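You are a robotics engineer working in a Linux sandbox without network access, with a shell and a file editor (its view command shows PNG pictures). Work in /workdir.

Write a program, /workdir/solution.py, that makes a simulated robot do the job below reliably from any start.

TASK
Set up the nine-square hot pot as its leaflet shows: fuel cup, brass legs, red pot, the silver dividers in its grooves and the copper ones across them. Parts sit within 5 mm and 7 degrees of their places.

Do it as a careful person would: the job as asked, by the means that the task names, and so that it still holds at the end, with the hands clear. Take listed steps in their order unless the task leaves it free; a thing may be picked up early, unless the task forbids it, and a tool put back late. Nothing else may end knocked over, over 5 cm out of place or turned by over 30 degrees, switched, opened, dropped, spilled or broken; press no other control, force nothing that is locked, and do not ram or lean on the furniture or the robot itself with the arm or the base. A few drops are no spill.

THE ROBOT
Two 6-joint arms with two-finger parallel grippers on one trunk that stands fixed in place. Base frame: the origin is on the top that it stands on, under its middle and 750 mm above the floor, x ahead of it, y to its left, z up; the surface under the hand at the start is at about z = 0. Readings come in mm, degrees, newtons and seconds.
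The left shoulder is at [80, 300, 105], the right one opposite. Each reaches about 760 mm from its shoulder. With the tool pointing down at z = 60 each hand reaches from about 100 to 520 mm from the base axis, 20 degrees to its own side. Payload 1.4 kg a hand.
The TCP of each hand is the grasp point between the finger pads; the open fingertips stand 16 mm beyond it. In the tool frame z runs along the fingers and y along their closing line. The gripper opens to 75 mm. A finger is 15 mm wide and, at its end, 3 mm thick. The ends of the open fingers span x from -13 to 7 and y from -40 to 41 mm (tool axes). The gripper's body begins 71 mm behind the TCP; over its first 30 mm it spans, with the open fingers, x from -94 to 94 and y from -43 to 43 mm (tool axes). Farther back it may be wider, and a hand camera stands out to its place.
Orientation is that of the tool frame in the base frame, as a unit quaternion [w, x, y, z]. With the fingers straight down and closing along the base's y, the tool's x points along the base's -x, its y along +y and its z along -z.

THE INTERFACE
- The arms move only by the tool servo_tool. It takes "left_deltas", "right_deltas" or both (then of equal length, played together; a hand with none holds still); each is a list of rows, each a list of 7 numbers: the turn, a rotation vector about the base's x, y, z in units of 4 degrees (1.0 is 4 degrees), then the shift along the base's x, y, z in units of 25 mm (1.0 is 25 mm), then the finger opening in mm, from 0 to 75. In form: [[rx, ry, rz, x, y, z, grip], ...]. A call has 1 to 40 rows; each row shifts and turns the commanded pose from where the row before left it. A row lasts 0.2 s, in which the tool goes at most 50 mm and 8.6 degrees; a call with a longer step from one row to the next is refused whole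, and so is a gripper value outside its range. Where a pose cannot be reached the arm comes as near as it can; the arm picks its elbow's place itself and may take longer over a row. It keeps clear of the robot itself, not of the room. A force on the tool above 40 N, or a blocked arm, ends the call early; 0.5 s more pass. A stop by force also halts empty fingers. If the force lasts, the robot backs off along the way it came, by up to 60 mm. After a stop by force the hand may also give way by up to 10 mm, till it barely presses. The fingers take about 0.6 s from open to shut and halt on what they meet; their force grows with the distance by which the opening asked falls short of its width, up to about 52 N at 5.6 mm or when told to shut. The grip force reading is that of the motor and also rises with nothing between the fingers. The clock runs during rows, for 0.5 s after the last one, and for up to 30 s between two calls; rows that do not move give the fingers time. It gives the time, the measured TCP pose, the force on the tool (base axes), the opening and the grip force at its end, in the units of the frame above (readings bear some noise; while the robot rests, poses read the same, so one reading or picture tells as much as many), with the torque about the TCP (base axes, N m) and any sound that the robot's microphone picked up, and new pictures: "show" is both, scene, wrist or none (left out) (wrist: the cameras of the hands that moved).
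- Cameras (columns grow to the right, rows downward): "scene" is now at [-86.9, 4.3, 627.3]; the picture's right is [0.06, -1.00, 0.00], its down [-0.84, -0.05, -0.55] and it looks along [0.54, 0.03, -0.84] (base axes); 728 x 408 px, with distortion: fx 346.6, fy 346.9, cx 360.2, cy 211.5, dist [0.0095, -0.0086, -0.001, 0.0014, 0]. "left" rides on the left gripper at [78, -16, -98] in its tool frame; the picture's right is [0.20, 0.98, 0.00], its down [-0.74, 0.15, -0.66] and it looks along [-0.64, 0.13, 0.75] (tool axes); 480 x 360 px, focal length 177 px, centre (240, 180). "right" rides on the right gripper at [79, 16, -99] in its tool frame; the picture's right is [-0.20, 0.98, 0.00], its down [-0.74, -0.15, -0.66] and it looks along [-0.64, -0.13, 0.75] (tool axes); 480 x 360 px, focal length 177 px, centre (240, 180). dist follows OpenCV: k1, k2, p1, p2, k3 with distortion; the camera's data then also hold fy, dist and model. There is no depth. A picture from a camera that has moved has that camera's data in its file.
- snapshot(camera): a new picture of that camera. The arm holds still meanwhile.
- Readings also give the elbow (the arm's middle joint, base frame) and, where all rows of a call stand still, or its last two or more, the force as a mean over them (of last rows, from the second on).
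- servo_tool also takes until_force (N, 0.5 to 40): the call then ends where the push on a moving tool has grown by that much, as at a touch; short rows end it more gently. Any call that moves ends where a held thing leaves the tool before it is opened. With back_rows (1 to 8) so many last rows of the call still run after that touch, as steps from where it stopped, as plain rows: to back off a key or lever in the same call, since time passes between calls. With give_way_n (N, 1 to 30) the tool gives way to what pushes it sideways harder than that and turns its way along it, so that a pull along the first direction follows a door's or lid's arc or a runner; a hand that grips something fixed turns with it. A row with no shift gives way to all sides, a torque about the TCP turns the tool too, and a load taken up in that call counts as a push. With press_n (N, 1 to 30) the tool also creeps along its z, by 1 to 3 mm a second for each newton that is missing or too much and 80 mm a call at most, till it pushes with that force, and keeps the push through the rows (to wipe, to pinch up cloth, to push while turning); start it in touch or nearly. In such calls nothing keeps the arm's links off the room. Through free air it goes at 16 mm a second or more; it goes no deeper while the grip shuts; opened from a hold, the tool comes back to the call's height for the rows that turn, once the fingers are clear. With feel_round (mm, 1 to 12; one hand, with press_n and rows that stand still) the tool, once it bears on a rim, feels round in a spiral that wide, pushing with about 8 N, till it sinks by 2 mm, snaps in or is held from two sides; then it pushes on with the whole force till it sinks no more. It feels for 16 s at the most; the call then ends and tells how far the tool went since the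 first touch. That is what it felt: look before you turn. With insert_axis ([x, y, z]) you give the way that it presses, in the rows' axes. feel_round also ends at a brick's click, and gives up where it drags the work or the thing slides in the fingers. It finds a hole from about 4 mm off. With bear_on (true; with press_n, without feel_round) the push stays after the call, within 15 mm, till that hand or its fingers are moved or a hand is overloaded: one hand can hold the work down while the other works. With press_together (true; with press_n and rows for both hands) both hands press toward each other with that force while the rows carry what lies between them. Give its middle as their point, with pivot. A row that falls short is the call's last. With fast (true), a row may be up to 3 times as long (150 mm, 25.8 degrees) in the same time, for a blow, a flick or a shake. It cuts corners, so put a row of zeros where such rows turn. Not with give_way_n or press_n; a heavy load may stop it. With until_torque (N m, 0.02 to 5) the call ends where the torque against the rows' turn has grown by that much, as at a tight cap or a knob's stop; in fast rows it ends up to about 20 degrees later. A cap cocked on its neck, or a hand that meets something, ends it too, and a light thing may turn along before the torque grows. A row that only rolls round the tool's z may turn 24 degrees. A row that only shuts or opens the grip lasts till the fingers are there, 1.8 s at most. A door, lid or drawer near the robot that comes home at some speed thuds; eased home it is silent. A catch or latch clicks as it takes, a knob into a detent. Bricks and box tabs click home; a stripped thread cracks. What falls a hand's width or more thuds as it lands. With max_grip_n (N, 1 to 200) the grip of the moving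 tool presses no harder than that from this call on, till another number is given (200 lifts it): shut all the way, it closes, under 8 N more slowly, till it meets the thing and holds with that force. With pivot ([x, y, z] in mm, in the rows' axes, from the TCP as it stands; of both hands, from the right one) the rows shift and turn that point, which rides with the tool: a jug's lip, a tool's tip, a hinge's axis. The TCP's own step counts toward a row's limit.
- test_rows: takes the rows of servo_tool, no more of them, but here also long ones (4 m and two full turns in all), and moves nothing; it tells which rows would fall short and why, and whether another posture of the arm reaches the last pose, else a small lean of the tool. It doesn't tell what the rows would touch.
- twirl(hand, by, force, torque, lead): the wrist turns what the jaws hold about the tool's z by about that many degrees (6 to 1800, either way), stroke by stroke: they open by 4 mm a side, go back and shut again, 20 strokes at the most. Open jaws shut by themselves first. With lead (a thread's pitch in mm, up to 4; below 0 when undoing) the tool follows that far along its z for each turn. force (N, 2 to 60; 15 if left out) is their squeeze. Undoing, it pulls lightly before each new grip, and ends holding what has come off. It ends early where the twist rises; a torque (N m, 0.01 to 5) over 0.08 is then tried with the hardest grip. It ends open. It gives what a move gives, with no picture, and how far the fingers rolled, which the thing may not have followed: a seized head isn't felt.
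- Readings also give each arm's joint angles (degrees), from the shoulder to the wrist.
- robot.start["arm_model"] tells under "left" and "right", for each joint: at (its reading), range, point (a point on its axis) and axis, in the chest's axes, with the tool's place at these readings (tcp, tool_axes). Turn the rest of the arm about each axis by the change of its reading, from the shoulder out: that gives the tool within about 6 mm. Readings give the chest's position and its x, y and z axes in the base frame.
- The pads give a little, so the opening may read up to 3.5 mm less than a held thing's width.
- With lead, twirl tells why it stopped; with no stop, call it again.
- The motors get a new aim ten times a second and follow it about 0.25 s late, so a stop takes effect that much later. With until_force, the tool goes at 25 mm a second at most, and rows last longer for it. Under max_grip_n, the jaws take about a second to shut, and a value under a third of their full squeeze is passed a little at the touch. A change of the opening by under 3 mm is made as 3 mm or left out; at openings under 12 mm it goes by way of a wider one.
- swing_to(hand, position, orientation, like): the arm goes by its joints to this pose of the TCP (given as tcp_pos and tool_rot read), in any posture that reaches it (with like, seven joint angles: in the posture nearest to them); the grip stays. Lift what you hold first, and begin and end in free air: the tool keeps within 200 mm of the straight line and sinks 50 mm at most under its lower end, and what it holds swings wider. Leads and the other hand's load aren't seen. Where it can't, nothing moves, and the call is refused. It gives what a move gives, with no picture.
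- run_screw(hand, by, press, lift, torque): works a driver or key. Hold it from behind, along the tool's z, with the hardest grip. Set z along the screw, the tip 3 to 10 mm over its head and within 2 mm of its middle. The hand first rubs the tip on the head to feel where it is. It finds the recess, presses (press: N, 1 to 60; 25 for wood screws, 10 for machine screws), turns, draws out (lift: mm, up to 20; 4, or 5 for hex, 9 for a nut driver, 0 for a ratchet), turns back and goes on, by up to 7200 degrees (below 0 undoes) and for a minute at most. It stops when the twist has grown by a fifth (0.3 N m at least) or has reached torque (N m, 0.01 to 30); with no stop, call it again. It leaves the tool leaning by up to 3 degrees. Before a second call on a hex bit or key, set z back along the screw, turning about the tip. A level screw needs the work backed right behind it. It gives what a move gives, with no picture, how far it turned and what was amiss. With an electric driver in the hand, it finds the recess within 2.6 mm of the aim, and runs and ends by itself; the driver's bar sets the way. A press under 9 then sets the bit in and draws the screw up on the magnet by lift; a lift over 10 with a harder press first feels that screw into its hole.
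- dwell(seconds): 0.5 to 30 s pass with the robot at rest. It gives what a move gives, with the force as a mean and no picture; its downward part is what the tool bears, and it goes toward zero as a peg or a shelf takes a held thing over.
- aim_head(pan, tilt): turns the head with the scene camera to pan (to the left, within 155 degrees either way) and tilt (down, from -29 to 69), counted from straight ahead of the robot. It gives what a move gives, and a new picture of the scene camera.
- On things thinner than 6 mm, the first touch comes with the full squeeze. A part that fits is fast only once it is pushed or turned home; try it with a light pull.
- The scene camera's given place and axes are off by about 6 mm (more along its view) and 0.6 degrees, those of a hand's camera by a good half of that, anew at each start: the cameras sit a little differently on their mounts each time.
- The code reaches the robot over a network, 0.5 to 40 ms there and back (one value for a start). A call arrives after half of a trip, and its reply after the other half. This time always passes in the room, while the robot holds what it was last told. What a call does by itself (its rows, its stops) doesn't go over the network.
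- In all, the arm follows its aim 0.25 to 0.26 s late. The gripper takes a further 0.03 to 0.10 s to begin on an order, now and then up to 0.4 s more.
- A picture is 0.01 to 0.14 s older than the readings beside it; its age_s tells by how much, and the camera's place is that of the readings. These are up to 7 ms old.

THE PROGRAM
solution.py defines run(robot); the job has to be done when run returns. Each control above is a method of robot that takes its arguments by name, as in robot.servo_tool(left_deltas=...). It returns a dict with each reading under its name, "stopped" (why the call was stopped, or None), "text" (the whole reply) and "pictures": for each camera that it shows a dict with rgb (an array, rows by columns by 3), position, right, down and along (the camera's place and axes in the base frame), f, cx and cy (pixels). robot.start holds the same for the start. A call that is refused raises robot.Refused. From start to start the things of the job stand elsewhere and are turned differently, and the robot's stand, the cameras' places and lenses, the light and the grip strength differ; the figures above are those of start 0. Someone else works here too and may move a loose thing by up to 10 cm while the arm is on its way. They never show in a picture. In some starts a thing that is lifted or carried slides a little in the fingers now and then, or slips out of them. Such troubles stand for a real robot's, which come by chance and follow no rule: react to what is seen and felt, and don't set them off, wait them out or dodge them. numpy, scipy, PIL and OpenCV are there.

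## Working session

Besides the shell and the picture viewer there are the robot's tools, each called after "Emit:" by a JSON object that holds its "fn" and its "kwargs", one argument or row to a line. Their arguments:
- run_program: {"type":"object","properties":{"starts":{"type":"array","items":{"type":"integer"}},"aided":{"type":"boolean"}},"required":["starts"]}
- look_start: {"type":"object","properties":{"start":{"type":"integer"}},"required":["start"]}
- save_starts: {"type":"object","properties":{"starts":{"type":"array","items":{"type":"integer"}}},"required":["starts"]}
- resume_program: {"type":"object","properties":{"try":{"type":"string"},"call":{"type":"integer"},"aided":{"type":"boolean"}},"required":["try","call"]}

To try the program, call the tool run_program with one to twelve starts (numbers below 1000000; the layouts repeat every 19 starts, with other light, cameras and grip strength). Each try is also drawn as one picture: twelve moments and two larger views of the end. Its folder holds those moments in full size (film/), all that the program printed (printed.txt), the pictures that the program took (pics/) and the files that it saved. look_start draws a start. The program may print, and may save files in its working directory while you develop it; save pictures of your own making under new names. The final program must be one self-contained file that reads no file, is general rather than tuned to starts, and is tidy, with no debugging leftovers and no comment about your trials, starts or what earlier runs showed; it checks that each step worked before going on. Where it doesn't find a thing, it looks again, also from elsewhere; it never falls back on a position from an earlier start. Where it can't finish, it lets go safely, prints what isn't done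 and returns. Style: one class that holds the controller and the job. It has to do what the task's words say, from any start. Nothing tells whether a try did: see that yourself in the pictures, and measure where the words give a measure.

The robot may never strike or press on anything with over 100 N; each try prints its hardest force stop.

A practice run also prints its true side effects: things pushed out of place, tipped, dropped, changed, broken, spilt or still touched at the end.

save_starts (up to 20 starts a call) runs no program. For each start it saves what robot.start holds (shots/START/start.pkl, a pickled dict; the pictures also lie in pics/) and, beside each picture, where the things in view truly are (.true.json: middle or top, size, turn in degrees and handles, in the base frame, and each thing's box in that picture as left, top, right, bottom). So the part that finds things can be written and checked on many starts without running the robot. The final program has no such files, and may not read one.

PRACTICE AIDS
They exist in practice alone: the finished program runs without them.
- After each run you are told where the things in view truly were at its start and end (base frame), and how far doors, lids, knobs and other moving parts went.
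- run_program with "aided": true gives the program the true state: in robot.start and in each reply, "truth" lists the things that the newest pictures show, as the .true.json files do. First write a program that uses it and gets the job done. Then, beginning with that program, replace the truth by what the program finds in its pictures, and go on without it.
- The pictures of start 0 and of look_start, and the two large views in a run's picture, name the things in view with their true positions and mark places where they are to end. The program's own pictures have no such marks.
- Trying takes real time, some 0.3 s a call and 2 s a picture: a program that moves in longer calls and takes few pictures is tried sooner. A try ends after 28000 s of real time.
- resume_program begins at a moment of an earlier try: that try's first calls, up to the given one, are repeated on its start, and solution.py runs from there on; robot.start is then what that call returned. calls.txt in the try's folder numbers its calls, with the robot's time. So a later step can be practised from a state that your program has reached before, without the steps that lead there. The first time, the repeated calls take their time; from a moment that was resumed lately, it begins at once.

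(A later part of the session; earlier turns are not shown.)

```bash
cd /workdir; sed -n 1,470p src/p3.py
```

```text
    def clearance(self, hand, path, opening, other_arm=(), load=None, skip=(), leeway=0):
        """The gap between an arm with its load (kind, pose in the hand) and all else, along a path.

        With leeway, the arm counts as that much slimmer, though less so at the thin fingertips.
        """
        carried = hand_balls(hand, opening)
        if load:
            points = apply(load[1], SHAPES[load[0]].edges[::2].mean(1))
            carried = np.r_[carried, np.c_[points, np.zeros(len(points))]]
        balls = np.array([self.arm_balls(hand, q, carried) for q in path])
        centres, radii, count = balls[..., :3], balls[..., 3], len(carried)
        x, y, z = centres.transpose(2, 0, 1)
        back, left, right = self.bounds
        gap = np.minimum.reduce([z, (back - x) * 0.9 + z * 0.43,
                                 np.maximum(z - CLUTTER, np.minimum(left - y, y - right))])
        others = np.array([*MAST, *other_arm])
        apart = cdist(centres.reshape(-1, 3), others[:, :3]) - others[:, 3] - 6
        gap = np.minimum(gap, apart.min(1).reshape(gap.shape))
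        own = np.linalg.norm(centres[:, :count, None] - centres[:, None, count:count + 4], axis=3)
        gap[:, :count] = np.minimum(gap[:, :count], own.min(2) - radii[0, count])
        for name in self.things():
            if name not in (*skip, self.held[hand]):
                model, points = SHAPES[kind_of(name)], apply(invert(self.where(name)), centres)
                near = np.linalg.norm(points - model.centre, axis=2) - radii < model.radius + 25
                depth = np.tensordot(points[near], model.planes[..., :3], (1, 2)) + model.planes[..., 3]
                gap[near] = np.minimum(gap[near], depth.max(2).min(1))
        return np.delete(gap - radii + np.minimum(leeway, 2 + radii / 2), count, 1).min(1)

    def load_of(self, hand):
        name = self.held[hand]
        return name and (kind_of(name), self.local(name))

    def nearest(self, hand, T):
        """Joint readings that put the tool at or near T, leaning it if the joint limits demand it."""
        for _ in range(20):
            q = self.motors(hand, T)
            q += max(0, LOW[2] + 2.5 - q[2]) * np.array([0, -0.49, 1, -0.51, 0, 0])
            allowed = np.clip(q, LOW + 2.5, HIGH - 2.5)
            if np.abs(q - allowed).max() < 0.1:
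                break
            T = np.c_[self.tool_at(hand, allowed)[:, :3], T[:, 3]]
        return allowed

    def straight(self, hand, A, B):
        twist = difference(A, B)
        count = math.ceil(max(size(twist)[0] / 10, size(twist)[1] / 3, 1))
        return [self.nearest(hand, displaced(A, twist * t)) for t in np.linspace(0, 1, count + 1)]

    def swing(self, hand, a, b):
        """A path between joint readings that keeps to an even height and keeps the load upright."""
        A, B = self.tool_at(hand, a), self.tool_at(hand, b)
        up = self.local(self.held[hand])[:3, 2] if self.held[hand] else None
        count = math.ceil(max(size(difference(A, B))[0] / 14, np.abs(b - a).max() / 4, 1))
        path = []
        for t in np.linspace(0, 1, count + 1):
            T, blend = self.tool_at(hand, a + t * (b - a)), A + t * (B - A)
            T[2, 3] = blend[2, 3]
            if up is not None:
                T = displaced(T, [0, 0, 0, *np.cross(T[:3, :3] @ up, blend[:3, :3] @ up)])
            path.append(self.nearest(hand, T))
        return path

    def route(self, hand, T, opening):
        """A path to T that passes well over all things: up, across and down."""
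        start, best = self.tool_at(hand, joints(hand, self.goal[hand])), (-np.inf, None)
        for height, inward in itertools.product(range(0, 301, 30), (0, 70, -30)):
            if 0 < height < min(start[2, 3], T[2, 3]):
                continue
            ups = []
            for end in (start, T):
                toward = np.r_[[60, 300 * SIDE[hand]] - end[:2, 3], 0]
                high = raised(end, max(0, height - end[2, 3]))
                aside = pose(*toward * inward / np.linalg.norm(toward)) @ high
                ups.append(self.straight(hand, end, high) + self.straight(hand, high, aside) if inward > 0
                           else self.straight(hand, end, aside))
            path = ups[0] + self.swing(hand, ups[0][-1], ups[1][-1]) + ups[1][::-1]
            gap = self.clearance(hand, path, opening, self.balls_now(OTHER[hand]), self.load_of(hand))
            places = np.array([forward(hand, q)[:3, 3] for q in path])
            near_ends = [gap[i] - 2 + 0.15 * np.linalg.norm(places - places[i], axis=1) for i in (0, -1)]
            slack = (gap - np.minimum(22, np.minimum(*near_ends))).min() - 25 * cramped(path)
            if slack >= 0:
                return path
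            if slack > best[0] and gap.min() > min(-2 * min(self.fumbles, 3), gap[0] - 3, gap[-1] - 3):
                best = slack, path
        if best[1] is None:
            raise RuntimeError(f'the {hand} arm has no clear way')
        return best[1]

    def strain(self, hand, T, rise, leeway=0):
        """The cost, as to the joint limits, of bringing the tool to T and straight up from there.

        With leeway, the limits may make the tool lean a little.
        """
        spare = room(self.motors(hand, T))
        if spare > 3:
            spare = min(spare, room(self.motors(hand, raised(T, rise))))
        cost = tightness(spare, 3, 14)
        if leeway and -15 < spare <= 3:
            low, high = (max(size(difference(end, self.tool_at(hand, self.nearest(hand, end)))))
                         for end in (T, raised(T, rise)))
            cost = 13 + tightness(0.8 * leeway - max(2 * low, high), 0, 5)
        tried = sum(side == hand and np.less(size(difference(T, tool)), 22).all() for side, tool in self.failures)
        return cost + 8 * tried

    def crowding(self, hand, T, opening, leeway, skip=()):
        """The cost, as to the things around, of bringing the open hand to T along its fingers."""
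        path = [self.nearest(hand, backed(T, distance)) for distance in (0, 15, 40, STAND_OFF)]
        if path[-1][2] < LOW[2] + 8:
            return np.inf
        return tightness(self.clearance(hand, path, opening, skip=skip, leeway=leeway).min(), 2, 10)

    def open_seats(self, kind):
        taken = [seat for name, seat in self.seated.items() if kind_of(name) == kind]
        return [seat for seat in range(len(KINDS[kind].seats)) if seat not in taken]

    def plan_seating(self, hand, kind, seat, grasp, leeway):
        """The best way for a hand to fill a seat with a part in that grasp, or None."""
        if grasp.seating == np.inf:
            return None
        spec, options = KINDS[kind], []
        for turn in spec.turns:
            place = spec.seats[seat] @ pose(yaw=turn)
            T = self.where(spec.base) @ place @ grasp.pose
            options.append(Record(hand=hand, name=self.held[hand], spec=spec, seat=seat, place=place, tool=T,
                                  cost=grasp.seating + self.turn_costs.get((kind, turn), 0)
                                  + self.strain(hand, T, spec.hover, leeway)))
        skip = self.held.values() if self.holder() else self.loose
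        return cheapest(options, lambda plan: self.crowding(hand, plan.tool, grasp.opening, leeway, skip))

    def weigh_turns(self):
        """The copper dividers leave the least choice of grasps, so the pot is turned to suit them."""
        hand = 'left' if self.where('rack')[1, 3] > self.where('plate')[1, 3] else 'right'
        pot, copper = KINDS['pot'], KINDS['copper']
        central = [grasp for grasp in copper.grasps if abs(grasp.pose[0, 3]) < 5 and grasp.seating < 6]
        for turn in pot.turns:
            base = self.where('plate') @ pot.seats[0] @ pose(yaw=turn)
            self.turn_costs['pot', turn] = sum(
                min(20, *(grasp.seating + self.strain(hand, base @ seat @ grasp.pose, copper.hover)
                          for grasp in central)) for seat in copper.seats)

    def ways_to_fill(self, kind, seat):
        """What it costs each hand to fill a seat from each grasp, with as little leeway as will do."""
        for leeway in range(2 * np.clip(self.fumbles - 1, 0, 3), 7, 2):
            plans = {hand: [self.plan_seating(hand, kind, seat, grasp, leeway) for grasp in KINDS[kind].grasps]
                     for hand in SIDE}
            costs = {hand: np.array([plan.cost if plan else np.inf for plan in plans[hand]]) for hand in SIDE}
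            least = min(map(np.min, costs.values()))
            if least < np.inf:
                break
        return Record(seat=seat, leeway=leeway, costs=costs, least=least)

    def with_hand_over(self, kind, costs):
        """The same costs, if the part may change hands once more on its way."""
        grasps, result = KINDS[kind].grasps, dict(costs)
        for hand in SIDE:
            onward = costs[OTHER[hand]] + [grasp.cost for grasp in grasps]
            useful = np.flatnonzero(onward < np.inf)
            useful = self.random.permutation(useful)[:160]
            if len(useful):
                gaps = gaps_between(hand, grasps, [grasps[i] for i in useful])
                passed = HAND_OVER_COST + (tightness(gaps, 5, 22) + onward[useful]).min(1)
                result[hand] = np.minimum(costs[hand], passed)
        return result

    def present_grasp(self, hand):
        return changed(self.grasp[hand], pose=invert(self.local(self.held[hand])))

    def plan_as_held(self, hand, kind, ways):
        """How to seat the held part, or None; a grasp that was fit for it gets more leeway once it has slid."""
        grasp = self.present_grasp(hand)
        was_fit = self.plan_seating(hand, kind, ways.seat, changed(grasp, pose=grasp.first), ways.leeway + 1)
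        return self.plan_seating(hand, kind, ways.seat, grasp, ways.leeway + (5 if was_fit else 1))

    def plan_pick(self, names, costs, tight):
        """The best hand, part and grasp for picking up one of some like parts, or None.

        In a tight spot, the fingers open only just enough, and they may lean or brush what is near.
        """
        spec = KINDS[kind_of(names[0])]
        grasps = [changed(grasp, opening=grasp.width + 7) if tight else grasp for grasp in spec.grasps]
        options = [Record(hand=hand, name=name, grasp=grasp, tool=self.where(name) @ grasp.pose,
                          cost=grasp.cost + cost)
                   for name in names for hand in SIDE for grasp, cost in zip(grasps, costs[hand]) if cost < np.inf]
        leeway, weight, flattest, rise = (7, 3, 0.2, spec.sunk + 3) if tight else (0, 1, -0.2, spec.sunk + 25)

        def effort(plan):
            cost = self.strain(plan.hand, plan.tool, rise, leeway) if plan.tool[2, 2] < flattest else np.inf
            if cost < np.inf:
                cost += weight * self.crowding(plan.hand, plan.tool, plan.grasp.opening, leeway)
            return cost

        return cheapest(options, effort)

    def plan_hand_over(self, giver, costs):
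        """The best grasp and meeting place for the other hand to take the held part, or None."""
        taker, name = OTHER[giver], self.held[giver]
        grasps = KINDS[kind_of(name)].grasps
        gaps = gaps_between(giver, [self.present_grasp(giver)], grasps)[0]
        options = [Record(hand=taker, name=name, grasp=grasp, tool=None, cost=grasp.cost + cost)
                   for grasp, cost in zip(grasps, costs[taker] + tightness(gaps, 2, 22))]

        def effort(plan):
            plan.meeting = self.plan_meeting(name, {giver: self.present_grasp(giver), taker: plan.grasp})
            return plan.meeting.cost if plan.meeting else np.inf

        return cheapest(sorted(options, key=lambda plan: plan.cost)[:12], effort)

    def plan_meeting(self, name, grasps):
        """A pose for a part at which both hands reach it in their grasps, or None."""
        left, right = grasps['left'].pose, grasps['right'].pose
        across = backed(left, 100)[:3, 3] - backed(right, 100)[:3, 3]
        ahead = np.cross(across, -left[:3, 2] - right[:3, 2]) + 1e-6
        axes = [axis / np.linalg.norm(axis) for axis in (ahead, across, np.cross(ahead, across))]
        back = invert(from_axes((left + right)[:3, 3] / 2, axes))
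        options = []
        for values in self.random.uniform((180, -170, 110, -35, -100, -30), (420, 170, 300, 35, 40, 30), (500, 6)):
            place = pose(*values) @ back
            if kind_of(name) == 'pot':
                place = pose(*place[:3, 3], yaw=math.degrees(math.atan2(place[1, 0], place[0, 0])))
            spare = min(room(joints(hand, backed(place @ grasps[hand].pose, distance)))
                        for hand in SIDE for distance in (0, STAND_OFF))
            options.append(Record(place=place, cost=tightness(spare, 7, 22) + (1 - place[2, 2]) / 2))

        def effort(meeting):
            q = {hand: self.motors(hand, meeting.place @ grasps[hand].pose) for hand in SIDE}
            arms = [self.arm_balls(hand, q[hand], hand_balls(hand, grasps[hand].opening)) for hand in SIDE]
            around = min(self.clearance(hand, [q[hand]], 50, load=(kind_of(name), invert(grasps[hand].pose)),
                                        skip=[name])[0] for hand in SIDE)
            upper, whole = [arm[GRIPPER_BALLS:] for arm in arms], arms[::-1]
            apart = min((cdist(a[:, :3], b[:, :3]) - a[:, 3:] - b[:, 3]).min() for a, b in zip(upper, whole))
            return tightness(around, 15, 35) + tightness(apart, 8, 25)

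        return cheapest(options, effort)

    def plan_taking(self, kind, ways):
        """The next grasp on the way to filling a seat: a pick, or a hand-over if a part is held."""
        giver = self.holder()
        waiting = [name for name in self.things() if kind_of(name) == kind and name not in self.seated]
        fallen = [name for name in waiting if name in self.loose]
        for names, tight in [(fallen, False)] * bool(fallen) + [(waiting, False), (waiting, True)]:
            costs, enough = ways.costs, ways.least + HAND_OVER_COST + 2
            for _ in range(4):
                plan = self.plan_hand_over(giver, costs) if giver else self.plan_pick(names, costs, tight)
                if plan and (giver or plan.cost < enough):
                    return plan
                costs, enough = self.with_hand_over(kind, costs), np.inf
        raise RuntimeError(f'no hand can bring the {kind} to its place')

    def plan_shove(self, name):
        """The best way for a fingertip to drag or push a fallen part into the open, or None."""
        T, (spots, normals) = self.where(name), KINDS[kind_of(name)].wrapping
        points, normals = apply(T, spots), normals @ T[:3, :3].T
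        heights = cv2.dilate(self.relief(skip=name), np.ones((3, 3)))
        nearby, options = cv2.blur(heights, (25, 25)), []
        for way in circle(SHOVE, 0, 16)[1:]:
            blocked = sum(np.maximum(sample(ground, cells(points + share * way)) - points[:, 2], 0).mean()
                          for ground, share in ((heights, 0.3), (heights, 0.6), (heights, 1), (nearby, 1)))
            for spot in points[(normals[:, 2] > 0.8) | (normals @ way < -0.7 * SHOVE)]:
                cost = 5 * blocked + (np.linalg.norm((spot - points.mean(0))[:2]) - spot[2]) / 8
                options += [Record(hand=hand, way=way, cost=cost + tilt / 15,
                                   tool=backed(pose(*spot - way / 4, yaw, -tilt) @ DOWN, FINGERTIP))
                            for hand in SIDE for yaw in range(-135, 136, 45) for tilt in (0, 35)]
        return cheapest(options, lambda plan: sum(
            self.strain(plan.hand, tool, 30) + self.crowding(plan.hand, tool, 0, 4, [name])
            for tool in (plan.tool, pose(*plan.way) @ plan.tool)))

    def holder(self):
        return next((hand for hand in SIDE if self.held[hand]), None)

    # ---- moving

    def play(self, hand, poses, rest=2, **options):
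        """Sends the tool through poses, given as they are read, and lets it come to rest."""
        twists = []
        for twist in map(difference, [self.goal[hand]] + poses, poses):
            count = 1 + int(max(np.divide(size(twist), LONGEST_ROW)))
            twists += [twist / count] * count
        twists += [np.zeros(6)] * rest
        rows = [[*np.r_[np.degrees(t[3:]) / 4, t[:3] / 25].tolist(), float(self.opening[hand])] for t in twists]
        before = self.read_pose(hand)
        for first in range(0, len(rows), 40):
            self.reading = self.robot.servo_tool(**{f'{hand}_deltas': rows[first:first + 40]}, **options)
            stop = self.reading['stopped'] or 'out of reach' in self.reading['text'] and 'out of reach'
            if stop:
                break
        self.forget_play(hand, *size(difference(before, self.read_pose(hand))))
        self.goal[hand] = poses[-1] if poses else self.goal[hand]
        self.command[hand] = functools.reduce(displaced, twists, self.command[hand])
        short, askew = size(difference(self.read_pose(hand), self.goal[hand]))
        if stop or short > 25 or askew > 8:
            self.goal[hand] = self.command[hand] = self.read_pose(hand)
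            raise RuntimeError(f'the {hand} arm stopped short: {stop or "held back"}')
        if any(map(self.emptied, SIDE)):
            raise RuntimeError('a part has slipped out')

    def emptied(self, hand):
        return self.held[hand] is not None and self.read_width(hand) < 0.5 * self.grasp[hand].width

    def forget_play(self, hand, distance, angle):
        """The further an arm has moved, the less is known of the play in its joints."""
        kept, slot = math.exp(-distance / 120 - angle / 40) * 0.9, self.frames[hand].slot
        self.state[slot] *= kept
        self.covariance[slot] *= kept
        self.covariance[:, slot] *= kept
        self.loosen(hand, ARM_PLAY * math.sqrt(1 - kept ** 2))
        self.loosen(f'{hand} joints', np.full(6, math.radians(0.04) * math.sqrt(distance / 300)))

    def follow(self, hand, path, pace):
        """Runs along joint readings, easing in and out, at the most pace mm in a row."""
        poses = [self.goal[hand]] + [forward(hand, q) for q in path]
        path = np.array([joints(hand, poses[0])] + path)
        steps = [size(difference(a, b)) for a, b in zip(poses, poses[1:])]
        effort = np.cumsum([0] + [max(mm / pace, angle / min(8, pace / 4), 1e-6) for mm, angle in steps])
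        t = np.linspace(0, 1, math.ceil(1.5 * effort[-1]) + 1)[1:]
        timed = np.transpose([np.interp(effort[-1] * t * t * (3 - 2 * t), effort, q) for q in path.T])
        self.play(hand, [forward(hand, q) for q in timed])

    def move(self, hand, T, pace=15):
        self.follow(hand, self.straight(hand, self.tool_at(hand, joints(hand, self.goal[hand])), T), pace)

    def travel(self, hand, T):
        if not self.laden(hand):
            self.goal[hand] = self.command[hand]
        path = self.route(hand, T, self.read_width(hand) if self.held[hand] else self.opening[hand])
        self.follow(hand, path, 28 if self.held[hand] else 44)

    def laden(self, hand):
        return self.held[hand] is not None and KINDS[kind_of(self.held[hand])].heavy

    def trim(self, hand, tolerance=0.6):
        """Makes up for the distance by which the soft arm has come to rest off its goal."""
        goal = self.goal[hand]
        for _ in range(3):
            error = difference(self.read_pose(hand), goal)
            near = np.linalg.norm(error[:3] * [1, 1, 0.5]) < tolerance and size(error)[1] < 0.7 * tolerance
            if near or size(difference(self.read_pose(hand), self.command[hand]))[1] > 2.8 + 3 * self.laden(hand):
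                return
            self.goal[hand] = displaced(goal, -0.8 * error)
            self.play(hand, [goal])

    def unload(self, hand):
        """Lets the seat take a part's weight, so that the arm doesn't spring when the fingers open."""
        T = self.where(hand)
        self.attach(f'{hand} sag', f'{hand} joints', pose(), np.zeros(6))
        self.goal[hand] = self.command[hand]
        self.move(hand, T, 4)

    def grip(self, hand, opening, **options):
        self.opening[hand] = opening
        self.play(hand, [], rest=5, **options)

    def park(self, *hands):
        for hand in hands:
            if np.abs(self.read_joints(hand) - PARKED).max() > 8:
                self.travel(hand, self.tool_at(hand, PARKED))

    # ---- finding things

    def gaze(self, hand, point, roll=0, lean=0, tilt=28):
        """Points a hand's camera at a place from a safe height, and takes a picture."""
        azimuth = math.degrees(math.atan2(point[1] - 300 * SIDE[hand], point[0] - 60))
        self.park(OTHER[hand])
        for share, distance in itertools.product((1, 0.7, 0.4, 0), (150, 185, 220)):
            T = (pose(*point, yaw=azimuth, pitch=(28 - tilt) * share - 28, roll=lean * share)
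                 @ pose(z=distance, yaw=roll * share) @ DOWN)
            q = self.nearest(hand, T)
            if size(difference(T, self.tool_at(hand, q)))[1] < 12 and self.clearance(hand, [q], 75)[0] > 30:
                break
        self.travel(hand, T)
        return self.snapshot(hand)

    def views_of_table(self):
        """Pictures from more and more places: the head's first, then the hands'."""
        self.park(*SIDE)
        yield self.snapshot('scene')
        for pan in (20, -20, 0):
            yield self.aim_head(pan, HEAD_TILT)
        for hand, x, y in itertools.product(SIDE, (250, 420), (50, 280)):
            if not self.held[hand]:
                yield self.gaze(hand, (x, y * SIDE[hand], 70))

    def find(self, names):
        views = self.views_of_table()
        while names:
            view = next(views, None)
            if view is None:
                raise RuntimeError(f'the {names[0]} is nowhere to be seen')
            names = [name for name in names if not self.search(view, name)]

    def check_mount(self, hand):
        """Finds how a hand's camera sits on its mount from where it sees the fingers."""
        good = 0
        for opening in (75, 36, 55, 20, 66, 45):
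            self.grip(hand, opening)
            before = self.memory()
            result = self.fit(self.snapshot(hand), hand, 4, gripper_shape(hand, self.read_width(hand)).edges)
            if result.share < 0.75 or result.surprise > 4:
                self.recall(before)
            good += result.share >= 0.75 and result.surprise <= 4
            if good == 2:
                return

    def survey(self):
        """Finds the things, and learns each arm's errors by looking at them from several sides."""
        for hand in SIDE:
            T = self.where(hand)
            self.move(hand, raised(T, max(0, 185 - T[2, 3])), 25)
        for hand in SIDE:
            self.park(hand)
            self.check_mount(hand)
        self.aim_head(0, HEAD_TILT)
        self.find(list(LOOKS))
        self.fence()
        for hand, own in (('right', 'rack'), ('left', 'pot')):
            for name, roll, lean in (('plate', 0, 0), ('plate', 70, 12), ('plate', -70, -12), (own, 0, 0)):
                view = self.gaze(hand, self.where(name)[:3, 3] + [0, 0, 25 if name == 'plate' else 55], roll, lean)
                if self.see(view, name):
                    for other in LOOKS:
                        if other != name:
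                            self.see(view, other)
        self.weigh_turns()
        self.surveyed = True

    def fence(self, old=(0, 0, 0)):
        """Beyond the job's things the table isn't known to be free: behind, to the left and right."""
        points = np.concatenate([apply(self.where(name), SHAPES[kind_of(name)].edges[:, 0])
                                 for name in self.things() if name not in self.held.values()])
        bounds = points[:, 0].max() + 12, points[:, 1].max() + 45, points[:, 1].min() - 45
        self.bounds = max(bounds[0], old[0]), max(bounds[1], old[1]), min(bounds[2], old[2])

    def locate(self, view, name):
        """Measures a thing anew, as far as it is in sight; tells if it is about where it was."""
        return not self.in_sight(view, name) or self.see(view, name) or self.see(view, name, name, NUDGED)

    def lose(self, name):
        """Notes that a part is no longer where it was."""
        self.lost[name] = self.where(name)
        self.seated.pop(name, None)
        self.loose.discard(name)
        self.attach(name, None, NOWHERE, STANDING)

    def seat_under(self, name, ray=np.zeros(3)):
        """The seat that a part is found to sit in, with the exact place there; or None.

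        Along its own length, and along the ray on which it was seen, its place is known less well.
        """
        spec = KINDS[kind_of(name)]
        middle = pose(*spec.shape.centre)
        found = self.where(name) @ middle
        for (seat, place), turn in itertools.product(enumerate(spec.seats), spec.turns):
            place = place @ pose(yaw=turn)
            error = difference(self.where(spec.base) @ place @ middle, found)
            for axis in (ray, found[:3, 0]):
                error[:3] -= 0.5 * axis * (axis @ error[:3])
            if size(error)[0] < 4.5 and np.degrees(np.abs(error[3:])).max() < 5.5:
                return seat, place
        return None

    def sits(self, view, name):
        """Measures a seated part with an open mind; tells if it is in its seat, as far as it shows."""
        if not self.in_sight(view, name):
            return True
        before, centre = self.memory(), SHAPES[kind_of(name)].centre
        ray = apply(self.where(name), centre) - self.where(f'{view.camera} camera')[:3, 3]
        seat = (self.see(view, name, name, UNSEATED, pose(*centre), reach=4)
                and self.seat_under(name, ray / np.linalg.norm(ray)))
        self.recall(before)
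        return bool(seat)

    def inspect(self):
```

```bash
cd /workdir; sed -n 471,915p src/p3.py
```

```text
        """Looks at what has been built, for parts that have left their seats and aren't locked in by others."""
        built = set(map(kind_of, self.seated))
        base = 'pot' if 'pot' in built else 'plate'
        free = {'cup', 'leg'} if base == 'plate' else {'pot', 'copper' if 'copper' in built else 'silver'}
        top = self.where(base)[:3, 3] + [0, 0, 60]
        view = self.gaze('left' if top[1] > 0 else 'right', top, 20)
        if self.locate(view, base):
            for name in list(self.seated):
                if kind_of(name) in free and not self.sits(view, name):
                    self.lose(name)

    def review(self):
        """With the arms out of the way, checks where the things are, and finds those that have moved."""
        self.park(*SIDE)
        view = self.snapshot('scene')
        moved = [name for name in LOOKS if self.frames[name].parent is None and name not in self.lost
                 and not self.locate(view, name)]
        for name in KINDS.keys() & moved:
            self.lose(name)
        if moved or self.lost:
            for name in list(self.lost):
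                if not self.stands_free(view, name):
                    self.hunt(name)
                del self.lost[name]
            self.find([name for name in moved if name not in KINDS])
            self.fence(self.bounds)
            self.weigh_turns()
            self.park(*SIDE)
            view = self.snapshot('scene')
        self.backdrop = Record(image=view.image, places={name: self.where(name) for name in self.things()})

    # ---- finding a part that has fallen

    def stands_free(self, view, name):
        """Whether a lost cup or pot is found upright on the bare table."""
        heights, before = self.relief(), self.memory()
        if name in LOOKS and self.search(view, name):
            if not sample(heights, cells(apply(self.where(name), KINDS[name].wrapping[0]))).any():
                return True
        self.recall(before)
        return False

    def clue(self, view, name):
        """What a picture tells of a lost part: how its edges and its pixels speak for or against it."""
        kind, camera = kind_of(name), self.where(f'{view.camera} camera')
        back, lines = invert(camera), edge_maps(view, thin=True)
        telling = np.zeros_like(lines[0])
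        if kind in TINTS:
            telling += np.maximum(0.4 * metal_map(view.rgb, kind), -0.1)

        def blank(image, points):
            if apply(back, points)[:, 2].min() > 20:
                cv2.fillConvexPoly(image, cv2.convexHull(project(view, apply(back, points)).round().astype('i4')), 0)

        known, free, still = np.zeros_like(lines), np.ones_like(telling), 0
        for other in self.things():
            T = self.where(other)
            if kind_of(other) == kind:
                blank(telling, apply(T, SHAPES[kind].edges[:, 0]))
            ends = project(view, apply(back @ T, self.visible(view, other, self.things())[0]))
            for (a, b), direction in zip(ends.round().astype(int).tolist(), directions(ends)):
                for near in (direction - 1, direction, direction - 7):
                    cv2.line(known[near], a, b, 1, 2)
        for hand in SIDE:
            if hand == view.camera:
                for finger in gripper_shape(hand, self.read_width(hand)).solids[1:]:
                    blank(free, apply(self.where(hand), finger))
            else:
                for ball in self.balls_now(hand):
                    blank(free, ball[:3] + circle(1.2 * ball[3] + 8, 0, 12) @ back[:3, :3])
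        if view.camera == 'scene' and self.backdrop:
            change = np.linalg.norm(cv2.GaussianBlur(view.image - self.backdrop.image, (0, 0), 0.8), axis=2)
            change = np.clip(change / (2.5 * view.floor) - 1, -1, 1)
            blank(change, apply(self.backdrop.places[name], SHAPES[kind].edges[:, 0]))
            telling += change
            still = np.clip(-cv2.dilate(change, np.ones((5, 5))), 0, 1)
        lines *= (1 - 0.7 * known) * (1 - still)
        usual, edges = blurred(lines, 10), {}
        for blur in (1, 2, 4):
            unusual = np.minimum(2.5 * blur * (blurred(lines, blur) - usual), 0.8)
            edges[blur] = (unusual - 0.15 / blur - 0.3 * still) * free
        return Record(view=view, camera=camera, edges=edges, telling=telling * free,
                      skyline=skyline(self.relief(), camera[:3, 3]))

    def relief(self, skip=None):
        """A map of the height of the known things over the table."""
        heights = np.zeros((700, 400), 'f4')
        solids = [apply(self.where(name), points) for name in self.things() if name not in (skip, *self.held.values())
                  for points in SHAPES[kind_of(name)].solids]
        for points in sorted(solids, key=lambda points: points[:, 2].max()):
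            outline = cv2.convexHull(cells(points).round().astype('i4'))
            cv2.fillConvexPoly(heights, outline, max(0, points[:, 2].max()))
        return heights

    def resting_poses(self, name, heights, count=60000):
        """Random poses in which a lost part lies on the table or on the things near where it was."""
        spec, random = KINDS[kind_of(name)], self.random
        centre = spec.shape.centre
        poses = np.array([pose(roll=roll) for roll in (0, 90, 90, 180, 270, 270)])[random.integers(6, size=count)]
        poses = jostled(poses, centre, 0, random.uniform(-np.pi, np.pi, (count, 1)) * [0, 0, 1])
        shifts = random.normal(size=(count, 3)) * random.choice([50, 130], (count, 1))
        tilts = random.normal(size=(count, 3)) * random.choice([0, 0, 0.15, 0.3, 0.6], (count, 1)) * [1, 1, 0]
        poses = jostled(poses, centre, apply(self.lost[name], centre) - centre + shifts, tilts)
        points = apply_each(poses, spec.wrapping[0])
        depths = np.sort(sample(heights, cells(points)) - points[..., 2])
        rise = depths[np.arange(count), random.choice([-1, -15], count)]
        poses[:, 2, 3] += np.maximum(rise, -points[..., 2].min(1))
        return poses

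    def snug_poses(self, name):
        """The poses in which a lost part would be where it was, in a seat, or in a slot of the rack."""
        spec = KINDS[kind_of(name)]
        poses = [self.lost[name]] + ([self.backdrop.places[name]] if self.backdrop else [])
        poses += [self.where(spec.base) @ seat @ pose(yaw=turn) for seat in spec.seats for turn in spec.turns]
        return np.array(poses + [self.where('rack') @ pose(x, y, 8) for x in range(-60, 61, 10)
                                 for y in sorted({y for _, y in RACKED.values()})])

    def best_guess(self, name, clues, refuted):
        """The pose at which a lost part rests on something and best explains the pictures."""
        spec, heights, random = KINDS[kind_of(name)], self.relief(), self.random
        model, low, high = spec.shape, cv2.erode(heights, np.ones((5, 5))), cv2.dilate(heights, np.ones((7, 7)))
        twins = [apply(self.where(other), model.centre) for other in self.things()
                 if kind_of(other) == kind_of(name)]

        def merit(poses, blur):
            points = apply_each(poses, thinned(model.edges, 50)[:, 0])
            centres = apply_each(poses, model.centre[None])[:, 0]
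            sunk = (sample(low, cells(points)) - points[..., 2]).max(1)
            afloat = np.maximum(points[..., 2] - sample(high, cells(points)) - 1.5, 0)
            inward = np.maximum((centres[:, None] - points) @ circle(1, 0, 8).T - 2, 0)
            unsteady = (inward + 2 * afloat[..., None]).min(1).max(1)
            far = np.linalg.norm((centres - self.lost[name][:3, 3])[:, :2], axis=1)
            score = resemblance(clues, kind_of(name), poses, blur) - 0.004 * np.maximum(far - 70, 0)
            score -= 0.1 * (cdist(centres, np.reshape(refuted, (-1, 3))) < 40).sum(1)
            score -= (cdist(centres, twins) < 8).any(1)
            return score - 0.02 * (np.clip(sunk - 1, 0, 20) + np.minimum(unsteady, 30)) / blur ** 0.5

        def merits(poses, blur):
            return np.concatenate([merit(chunk, blur) for chunk in np.array_split(poses, len(poses) // 500 + 1)])

        poses, snug = self.resting_poses(name, low), self.snug_poses(name)
        for keep, blur, step in ((600, 4, 9), (400, 4, 6), (300, 2, 5), (200, 2, 4), (120, 2, 3), (80, 2, 2),
                                 (60, 1, 2), (40, 1, 1.5), (25, 1, 1), (15, 1, 0.7), (8, 1, 0.5)):
            poses = np.r_[poses, snug]
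            poses = poses[np.argsort(-merits(poses, blur))[:keep]]
            for _ in range(3):
                tries = np.repeat(poses, 24, 0)
                for axis in range(3):
                    tries[axis + 1::24] = jostled(poses, model.centre, 0, np.pi * poses[:, :3, axis])
                steps = step * random.normal(size=(2, len(tries), 3)) * (random.random((2, len(tries), 3)) < 0.55)
                steps[:, ::24] = 0
                tries = jostled(tries, model.centre, steps[0], steps[1] * 1.5 / model.radius)
                poses = tries[merits(tries, blur).reshape(-1, 24).argmax(1) + 24 * np.arange(len(poses))]
        return poses[merits(poses, 1).argmax()]

    def hunt(self, name):
        """Looks for a lost part from more and more sides, until two pictures agree on where it is."""
        centre, refuted, sightings = SHAPES[kind_of(name)].centre, [], []
        self.park(*SIDE)
        clues = [self.clue(self.snapshot('scene'), name)]
        T = self.best_guess(name, clues, refuted)
        for *aim, turn in ((0, 0, -15, 0), (75, 25, 10, 0), (-75, -25, 10, 0), (0, 0, 28, 1), (40, -25, -5, 0),
                           (-40, 25, -5, 0), (60, 15, 15, 1), (-60, -15, 15, 1)):
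            point = np.clip(apply(T, centre), (150, -560, 30), (540, 560, 200))
            hand = 'left' if (point[1] > 0) != (turn and abs(point[1]) < 120) else 'right'
            view = self.gaze(OTHER[hand] if self.held[hand] else hand, point, *aim)
            for other in LOOKS:
                self.see(view, other, reach=5)
            before = self.memory()
            for other in self.things():
                if self.frames[other].parent == 'rack':
                    self.see(view, other, other, JOLTED, reach=5)
            clues.append(self.clue(view, name))
            self.recall(before)
            T = self.best_guess(name, clues, refuted)
            self.attach(name, None, T, np.zeros(6))
            if self.see(view, name, name, UNSETTLED / 2, pose(*centre), reach=2):
                sightings.append(apply(self.where(name), centre))
                if len(clues) > 3 and (cdist(sightings[-1:], sightings) < 8).sum() > 1:
                    break
            else:
                refuted.append(apply(T, centre))
            self.attach(name, None, NOWHERE, STANDING)
        else:
            self.attach(name, None, self.lost[name], STANDING)
            if not self.seat_under(name):
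                self.attach(name, None, NOWHERE, STANDING)
                raise RuntimeError(f'the {name} is nowhere to be seen')
            print(f'The {name} was felt to go in, but does not show in the pictures.')
        found = self.seat_under(name)
        if found and found[0] in self.open_seats(kind_of(name)):
            self.note_seated(name, *found)
        else:
            self.loose.add(name)

    # ---- the steps of the job

    def see_held(self, view, hand):
        """Measures how the part lies in the hand: as before, slid down, or shifted in any way.

        All pictures show it alike and share their errors, so they are not added up.
        """
        name, grasp, before = self.held[hand], self.grasp[hand], self.memory()
        if not self.in_sight(view, name):
            return
        up, options = self.where(hand)[2, :3] * [1, 0, 1], []
        guesses = [(grasp.pose, 1, 0), (grasp.pose, 4, 4)]
        guesses += [(grasp.first @ pose(*drop * up), 1, 1.8) for drop in range(0, 25, 6)]
        for G, scale, cost in guesses:
            self.attach(name, hand, invert(G), np.zeros(6))
            self.loosen(name, grasp.slide * [scale, 1, scale, 1, scale, 1], G)
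            match = self.fit(view, name, 8 * scale + 4)
            if self.convincing(view, match):
                options.append(Record(cost=cost - match.evidence, memory=self.memory(),
                                      grasp=self.present_grasp(hand) if cost else grasp))
            self.recall(before)
        if not options:
            raise RuntimeError(f'the {name} is not seen in the hand')
        best = min(options, key=lambda option: option.cost)
        self.recall(best.memory)
        self.grasp[hand] = best.grasp

    def take(self, plan):
        """Takes a part, from where it stands or lies or from the other hand."""
        hand, name, grasp, spec = plan.hand, plan.name, plan.grasp, KINDS[kind_of(plan.name)]
        giver, racked = self.holder(), self.frames[name].parent == 'rack'
        self.park(hand if giver else OTHER[hand])
        if giver:
            self.travel(giver, plan.meeting.place @ invert(self.local(name)))
            self.see_held(self.snapshot(giver), giver)
        self.opening[hand] = grasp.opening
        self.travel(hand, backed(self.where(name) @ grasp.pose, STAND_OFF))
        for distance in (40, 0):
            view = self.snapshot(hand)
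            if racked and not self.locate(view, 'rack'):
                raise RuntimeError('the rack is not where it was')
            if not self.locate(view, name):
                if not giver:
                    self.lose(name)
                raise RuntimeError(f'the {name} is not where it was')
            self.move(hand, backed(self.where(name) @ grasp.pose, distance))
            self.trim(hand, 0.8)
        if grasp.press:
            self.move(hand, backed(self.where(name) @ grasp.pose, -grasp.press), 3)
        self.grip(hand, 0, max_grip_n=spec.squeeze)
        if abs(self.read_width(hand) - grasp.width) > 2 + grasp.width / 20:
            self.grip(hand, grasp.opening)
            self.move(hand, backed(self.where(hand), STAND_OFF))
            if not giver:
                self.lose(name)
            raise RuntimeError(f'the {name} is not between the fingers')
        self.loose.discard(name)
        G = backed(grasp.pose, 1 - grasp.press if grasp.press else 0)
        self.held[hand], self.grasp[hand], self.fumbles = name, changed(grasp, pose=G, first=G), 0
        self.attach(name, hand, invert(G), np.zeros(6))
        self.loosen(name, grasp.slide, G)
        self.loosen(f'{hand} sag', LOAD_SAG * spec.heavy)
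        if giver:
            self.release(giver)
            self.park(giver)
        else:
            self.move(hand, raised(self.where(hand), spec.sunk + 20), 8)
            self.trim(hand, 3)
        if racked:
            self.loosen('rack', spread(1, 1, 0, 0, 0, 0.4))
        self.see_held(self.snapshot(hand), hand)

    def shove(self, name):
        """Drags a fallen part that can't be grasped as it lies, and lets it be looked for anew."""
        self.fumbles = 0
        plan = self.plan = self.plan_shove(name)
        if not plan:
            raise RuntimeError(f'no hand can reach the {name}')
        hand, spot = plan.hand, invert(self.where(name)) @ plan.tool
        self.park(OTHER[hand])
        self.opening[hand] = 0
        self.travel(hand, raised(plan.tool, STAND_OFF))
        self.locate(self.snapshot(hand), name)
        T = self.where(name) @ spot
        self.move(hand, raised(T, 12))
        self.trim(hand, 0.8)
        self.lose(name)
        self.move(hand, raised(T, -6), 3)
        self.move(hand, pose(*plan.way) @ raised(T, -6), 3)
        self.move(hand, pose(*plan.way) @ raised(T, STAND_OFF))
        self.plan = None

    def release(self, hand):
        self.held[hand] = None
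        self.grip(hand, self.grasp[hand].opening)
        self.move(hand, backed(self.where(hand), STAND_OFF))

    def tool_for(self, plan, height):
        """The tool's pose at which the held part stands at a height over its seat."""
        return raised(self.where(plan.spec.base) @ plan.place, height) @ invert(self.local(plan.name))

    def line_up(self, plan):
        hand, spec = plan.hand, plan.spec
        for count in range(4):
            view = self.snapshot(hand)
            self.see_held(view, hand)
            if not self.locate(view, spec.base):
                raise RuntimeError(f'the {spec.base} is not where it was')
            off, askew = size(difference(self.where(hand), self.tool_for(plan, spec.hover)) * [1, 1, .3, 1, 1, 1])
            if count and off < 1.2 and askew < 0.8:
                return
            self.move(hand, self.tool_for(plan, spec.hover))
            self.trim(hand)

    def lower(self, plan):
        """Lowers the held part into its seat, a little at a time; tells at what height it was stopped."""
        hand, spec = plan.hand, plan.spec
        self.move(hand, self.tool_for(plan, spec.entry + 4), 6)
        self.trim(hand)
        free = self.read_push(hand)
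        for height in np.linspace(spec.entry - 4, -4, math.ceil(spec.entry / 8) + 1):
            self.move(hand, self.tool_for(plan, height), 3)
            left = self.where(hand)[2, 3] - self.tool_for(plan, 0)[2, 3]
            if left - height > 2.5 and self.read_push(hand) - free > 6:
                return max(left, 0)
        return 0

    def place(self, plan):
        hand, name, spec = plan.hand, plan.name, plan.spec
        self.travel(hand, self.tool_for(plan, spec.hover + 12))
        exact = plan.place
        for count, (x, y) in enumerate(((0, 0), (0, 0), (2.5, 1), (-2.5, -1), (-1, 2), (1, -2))):
            plan.place = exact @ pose(x, y)
            self.line_up(plan)
            left = self.lower(plan)
            if left < min(5 + 1.5 * count, 0.6 * spec.entry):
                break
            self.move(hand, self.tool_for(plan, spec.hover), 8)
        else:
            raise RuntimeError(f'the {name} does not go in')
        if spec.heavy:
            self.unload(hand)
        else:
            self.move(hand, self.tool_for(plan, left / 2), 3)
        self.note_seated(name, plan.seat, exact)
        self.release(hand)
        view = self.snapshot(hand)
        self.locate(view, spec.base)
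        if self.sits(view, name):
            self.see(view, name)
        else:
            self.inspect()

    def note_seated(self, name, seat, place):
        spec = KINDS[kind_of(name)]
        self.seated[name] = seat
        self.attach(name, spec.base, place, spec.play)

    def fill(self, kind):
        """Brings one part of a kind to the hardest open seat, which the others would only make harder."""
        ways = max((self.ways_to_fill(kind, seat) for seat in self.open_seats(kind)),
                   key=lambda ways: (ways.least < np.inf, ways.leeway, ways.least))
        while ways.seat in self.open_seats(kind):
            hand = self.holder()
            seating = hand and self.plan_as_held(hand, kind, ways)
            self.plan = seating or self.plan_taking(kind, ways)
            (self.place if seating else self.take)(self.plan)
            self.plan = None

    def recover(self):
        """After trouble: waits till all is at rest, notes what has been lost, and gets the hands clear."""
        self.reading = self.robot.dwell(seconds=3)
        for hand in filter(self.emptied, SIDE):
            self.lose(self.held[hand])
            self.held[hand] = self.plan = None
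            self.attach(f'{hand} sag', f'{hand} joints', pose(), np.zeros(6))
            self.goal[hand] = self.command[hand]
        if self.plan and self.plan.tool is not None:
            self.failures.append((self.plan.hand, self.plan.tool))
        for name in [] if self.lost else list(self.loose):
            self.lose(name)
        self.plan = None
        for hand in SIDE:
            q, width = self.read_joints(hand), self.read_width(hand)
            if self.clearance(hand, [q], width, self.balls_now(OTHER[hand]), self.load_of(hand))[0] < 8:
                T = self.where(hand)
                self.move(hand, raised(T, 40) if self.held[hand] else backed(T, 40), 8)
        self.fumbles += 1
        if self.holder() and self.fumbles >= MOST_FUMBLES:
            self.set_down(self.holder())

    def set_down(self, hand):
        """Lets go of the held part on a free spot of the table, where it may topple."""
        name = self.held[hand]
        points = apply(self.where(name), SHAPES[kind_of(name)].edges[:, 0])
        lowered = pose(*-points.mean(0)[:2], -points[:, 2].min()) @ self.where(hand)
        spots = [Record(tool=pose(*spot) @ lowered) for spot in lattice(range(160, 521, 30), range(-420, 421, 30))]
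        for spot in spots:
            spot.cost = self.strain(hand, spot.tool, 30)
        spot = cheapest(spots, lambda spot: tightness(self.clearance(
            hand, [self.motors(hand, raised(spot.tool, 9))], 30, load=self.load_of(hand))[0], 5, 9))
        if spot:
            self.travel(hand, raised(spot.tool, 30))
            self.move(hand, spot.tool, 4)
            self.lose(name)
            self.release(hand)

    def advance(self):
        """Does the next step of the job; tells if there is none left."""
        if not self.surveyed:
            self.survey()
        self.review()
        kinds = [kind for kind in KINDS if self.open_seats(kind)]
        if self.holder():
            self.fill(kind_of(self.held[self.holder()]))
        elif self.loose and self.fumbles >= MOST_FUMBLES:
            self.shove(max(self.loose, key=lambda name: self.where(name)[2, 3]))
        elif kinds:
            self.fill(kinds[0])
        else:
            self.inspect()
            self.park(*SIDE)
        return not kinds and not self.lost

    def attempt(self, step):
        """Runs a step; gives its result, or None if it ran into trouble."""
        try:
            return step() or False
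        except (RuntimeError, np.linalg.LinAlgError, self.robot.Refused) as trouble:
            print(f'Trouble: {trouble}.')
            return None

    def run(self):
        troubles = 0
        while troubles < MOST_TROUBLES:
            done = self.attempt(self.advance)
            if done:
                print('The hot pot is set up.')
                return
            if done is None:
                troubles += 1
                self.attempt(self.recover)
        if self.holder():
            self.attempt(lambda: self.set_down(self.holder()))
        self.attempt(lambda: self.park(*SIDE))
        print('Not in place:', ', '.join(name for name in ('cup', 'pot', *RACKED) if name not in self.seated))


def run(robot):
    HotPot(robot).run()
```

```bash
cd /workdir; cat dev/t37.py; cat dev/rep.py; cat dev/devlog.py; cat dev/x_drop.py; ls runs | tr '\n' ' '; ls dev | tr '\n' ' '
```

```text
import sys; sys.path.insert(0,'/workdir/dev')
from rep import *
ims=[]
for d,name in (('021_start1011','copper 2'),('021_start1009','silver 1')):
    R=Run(d);i=[k for k,e in enumerate(R.log) if e['kind']=='hunt'][0];j=[k for k,e in enumerate(R.log) if e['kind']=='find' and k>i][0]
    F=[f for f in R.log[i:j] if f['kind']=='fit' and f['name']==name][-3:]
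    for f in F:
        J=R.at(f['after']);v=R.view(f['pic']);ims.append(overlay(J,v,[name],2,(90,0,410,240)))
tile(ims,'/workdir/dev/a.png',3)
# offline access to a run's log
import sys,pickle,os,json
os.environ['OMP_NUM_THREADS']='1';os.environ['OPENBLAS_NUM_THREADS']='1'
exec(compile(''.join(open(f'/workdir/src/p{i}.py').read() for i in (1,2,3)),'sol','exec'))
exec(open('/workdir/dev/show.py').read())
np.set_printoptions(precision=1,suppress=True,linewidth=170)
class Run:
    def __init__(s,d):
        s.d=d if '/' in d else '/workdir/runs/'+d;L=pickle.load(open(s.d+'/log.pkl','rb'));s.log,s.end=L['log'],L['end'];s.calls={c[0]:c for c in L['calls']}
        import glob;F=sorted(glob.glob(s.d+'/pics/*.png'),key=lambda f:int(f.split('/')[-1].split('_')[0]));N=[n for n,c in s.calls.items() if c[3]['pictures']];s.file=dict(zip(N[::-1],F[::-1]))
        s.J=HotPot(Record(start=s.log[0]['before']['reading'],Refused=KeyError));s.fits=[e for e in s.log if e['kind']=='fit']
    def at(s,D):
        J=s.J;J.recall(D['memory']);J.reading=D['reading']
        for k in D:
            if k not in('memory','reading','n'): setattr(J,k,dict(D[k]) if isinstance(D[k],dict) else D[k])
        return J
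    def view(s,n,cam=None):
        P=s.calls[n][3]['pictures'];cam=cam or list(P)[0]
        return s.J.make_view(cam,dict(P[cam],rgb=cv2.imread(s.file[n])[...,::-1].copy()))
    def last(s,n): return [e for e in s.fits if e['pic']==n]
    def show(s,ns,out='/workdir/dev/a.png',scale=2,cols=2,crop=None,names=None):
        ims=[]
        for n in ns:
            E=s.last(n);J=s.at(E[-1]['after']);v=s.view(n)
            ims.append(overlay(J,v,names or list({e['name'] for e in E}),scale,crop))
        tile(ims,out,cols)
if __name__=='__main__':
    Run(sys.argv[1]).show([int(a) for a in sys.argv[2:]])


# ---- development logging
import pickle, traceback, time, builtins
TRACE = []


def EXTRA(J):
    pass



def trace(*a):
    TRACE.append(' '.join(map(str, a)))
    if '!!' in TRACE[-1] or 'STOPPED' in TRACE[-1] or 'Traceback' in TRACE[-1]:
        builtins.print(TRACE[-1])


class Proxy:
    def __init__(s, robot):
        s.r, s.n, s.start, s.Refused, s.calls, s.last = robot, 0, robot.start, robot.Refused, [], None

    def __getattr__(s, name):
        def call(**k):
            s.n += 1
            d = getattr(s.r, name)(**k)
            e = {a: b for a, b in d.items() if a != 'pictures'}
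            e['pictures'] = {c: {a: b for a, b in p.items() if a != 'rgb'} for c, p in (d.get('pictures') or {}).items()}
            s.calls.append((s.n, name, k, e))
            s.last = e
            if d.get('stopped'):
                trace(f'   #{s.n} STOPPED {d["stopped"]}')
            return d
        return call


class Dev(HotPot):
    def __init__(s, robot):
        s.log = []
        super().__init__(robot)

    def snapshot(s, camera):
        v = super().snapshot(camera)
        s.log.append(dict(kind='snap', pic=v.n, camera=camera, before=s.dump(), truth=v.truth))
        return v

    def dump(s):
        return dict(memory=tuple(s.memory()), reading={a: b for a, b in s.reading.items() if a != 'pictures'}, held=dict(s.held),
                    opening=dict(s.opening), seated=dict(s.seated), lost=dict(s.lost), loose=set(s.loose), failures=list(s.failures), grasp=dict(s.grasp), command=dict(s.command), turn_costs=dict(s.turn_costs), shares={k: list(v) for k, v in s.shares.items()}, goal=dict(s.goal), bounds=s.bounds, n=s.robot.n)

    def make_view(s, camera, picture):
        v = super().make_view(camera, picture)
        v.n = s.robot.n
        v.truth = (s.robot.last or {}).get('truth')
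        return v

    def fit(s, view, name, *a, **k):
        before = s.dump()
        A = s.where(name)
        r = super().fit(view, name, *a, **k)
        s.log.append(dict(kind='fit', pic=view.n, camera=view.camera, name=name, a=a, k=k, before=before, after=s.dump(), r=vars(r), truth=view.truth))
        d = difference(A, s.where(name))
        trace(f'     #{view.n} {view.camera[0]} {name:9s} ' + ' '.join(f'{a} {b:.2f}' for a, b in vars(r).items() if np.ndim(b) == 0)
              + f' moved {np.round(d[:3], 1)} {np.round(np.degrees(d[3:]), 1)}')
        return r


def traced(name):
    def method(s, *a, **k):
        def short(x):
            if isinstance(x, Record):
                return f'<{getattr(x, "name", "")} {getattr(x, "hand", "")}>'
            if isinstance(x, np.ndarray):
                return str(np.round(x[:3, 3])) if x.shape == (4, 4) else ''
            return str(x)[:40]
        trace(f'#{s.robot.n} t={s.reading["t"]:.0f} {name}', *map(short, a))
        s.log.append(dict(kind=name, before=s.dump(), a=[x for x in a if not hasattr(x, 'rgb') and not callable(x)]))
        try:
            return getattr(HotPot, name)(s, *a, **k)
        except RuntimeError as e:
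            trace(f'#{s.robot.n} ! {name}: {e}')
            raise
    return method


for _name in TRACED:
    if hasattr(HotPot, _name):
        setattr(Dev, _name, traced(_name))


def run(robot):
    np.set_printoptions(precision=1, suppress=True, linewidth=170)
    P = Proxy(robot)
    J = Dev(P)
    try:
        J.run()
        EXTRA(J)
    except Exception:
        trace(traceback.format_exc())
    finally:
        for e in J.log:
            if 'a' in e and e['kind'] != 'fit':
                e['a'] = [{k: v for k, v in vars(x).items() if k != 'spec'} if isinstance(x, Record) else x for x in e['a']]
        pickle.dump(dict(log=J.log, calls=P.calls, end=J.dump()), open('log.pkl', 'wb'))
        open('trace.txt', 'w').write('\n'.join(TRACE))
        print('cpu', time.process_time(), 'calls', P.n, 't', J.reading['t'])


def report(s, name):
    T = s.where(name)
    c = apply(T, SHAPES[kind_of(name)].centre)
    key = dict(cup='cup', leg='leg', pot='hot pot', silver='silver', copper='copper')[kind_of(name)]
    seen = [t for call in s.robot.calls[-6:] for t in call[3].get('truth') or [] if key in t['name']]
    t = min(seen, key=lambda t: np.linalg.norm(t['centre'] - c)) if seen else {}
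    return f"{name} at {c.round()} tilt {math.degrees(math.acos(np.clip(T[2, 2], -1, 1))):.0f} true {t.get('centre')} tilt {t.get('tilt')} {'seated' if name in s.seated else ''}"


_hunt = Dev.hunt
def hunt(s, name):
    t = time.process_time()
    _hunt(s, name)
    trace('!! found', report(s, name), f'cpu {time.process_time() - t:.0f}')
Dev.hunt = hunt
_guess = Dev.best_guess
def best_guess(s, name, clues, refuted):
    before = s.dump()
    T = _guess(s, name, clues, refuted)
    s.log.append(dict(kind='guess', name=name, before=before, T=T, refuted=list(refuted), clues=[(c.view.n, c.camera) for c in clues], backdrop=s.backdrop and (s.backdrop_n, s.backdrop.places)))
    trace('     guess', apply(T, SHAPES[kind_of(name)].centre).round(), T[2, :3].round(2).tolist())
    return T
Dev.best_guess = best_guess
_review = Dev.review
def review(s):
    _review(s)
    s.backdrop_n = max(c[0] for c in s.robot.calls if 'scene' in c[3]['pictures'])
Dev.review = review
DROP = dict(cup=.15, leg=.2, pot=.12, silver=.3, copper=.35)
_travel = Dev.travel
def travel(s, hand, T):
    if not hasattr(s, 'dropped'):
        s.dropped = set(); s.rnd = np.random.default_rng(int(abs(s.robot.start['left_tcp_pos'][0] * 10 + s.robot.start['right_tcp_pos'][1] * 1000)))
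    name = s.held[hand]
    if name and name not in s.dropped:
        s.dropped.add(name)
        if s.rnd.random() < DROP[kind_of(name)]:
            path = s.route(hand, T, s.read_width(hand))
            s.follow(hand, path[:max(2, int(len(path) * s.rnd.uniform(.1, .95)))], 28)
            trace('!! DROP', name, s.where(name)[:3, 3].round())
            s.opening[hand] = s.grasp[hand].width + 8
            s.play(hand, [displaced(s.goal[hand], np.r_[s.rnd.normal(size=2) * 4 * k, 0, 0, 0, 0]) for k in (1, 2)], rest=3)
            s.grip(hand, 0)
    _travel(s, hand, T)
Dev.travel = travel
002_start1 003_start0 004_start17 005_start17 006_start2 007_start13 007_start14 007_start15 007_start7 007_start9 008_start0 008_start1 009_start1 010_start10 010_start11 010_start12 010_start15 010_start16 010_start17 010_start18 010_start3 010_start4 010_start5 010_start6 010_start8 011_start0 011_start3 011_start5 011_start8 012_start19 012_start20 012_start21 012_start22 012_start23 012_start24 012_start25 012_start26 012_start27 012_start28 013_start21 013_start23 013_start29 013_start30 013_start31 013_start32 013_start33 013_start34 013_start35 013_start36 013_start37 014_start21 014_start24 014_start38 014_start39 014_start40 014_start41 014_start42 014_start43 015_start1001 015_start1002 015_start1003 015_start1004 015_start1005 015_start1006 017_start1002 018_start1003 019_start1006 020_start1005 021_start1007 021_start1008 021_start1009 021_start1010 021_start1011 021_start1012 a.png b.png base.py bias.py cal17.py col.pkl d1.py d2.py d3.py d4.py devlog.py e2.py e3.py e_10.py e_11.py e_12.py e_3.py e_4.py e_5.py e_6.py e_7.py e_8.py e_9.py e_hunt.py e_hunt2.py ed.py fake.py findcases.pkl findev.py hcase.py heldhyp.py heldrep.py hev.py hyp1.pkl hyp2.pkl hypmetric.py hypshow.py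 hypstat.py kin0.py lay.py lowers.py mk.py mkres.py models.py mont.py o1.txt o2.txt odd.py plateposes.pkl q.py rackfit.pkl rep.py s1.py s2.py show.py sim.py sim2.py simall.sh slides.py slides2.py slips.py stuck.pkl t1.py t10.py t11.py t12.py t13.py t2.py t20.py t21.py t22.py t23.py t24.py t25.py t26.py t27.py t28.py t29.py t3.py t30.py t31.py t32.py t33.py t34.py t35.py t36.py t37.py t4.py t5.py t6.py t7.py t8.py t9.py tab.py vis.py vstat.py x_drop.py x_res.py 
```

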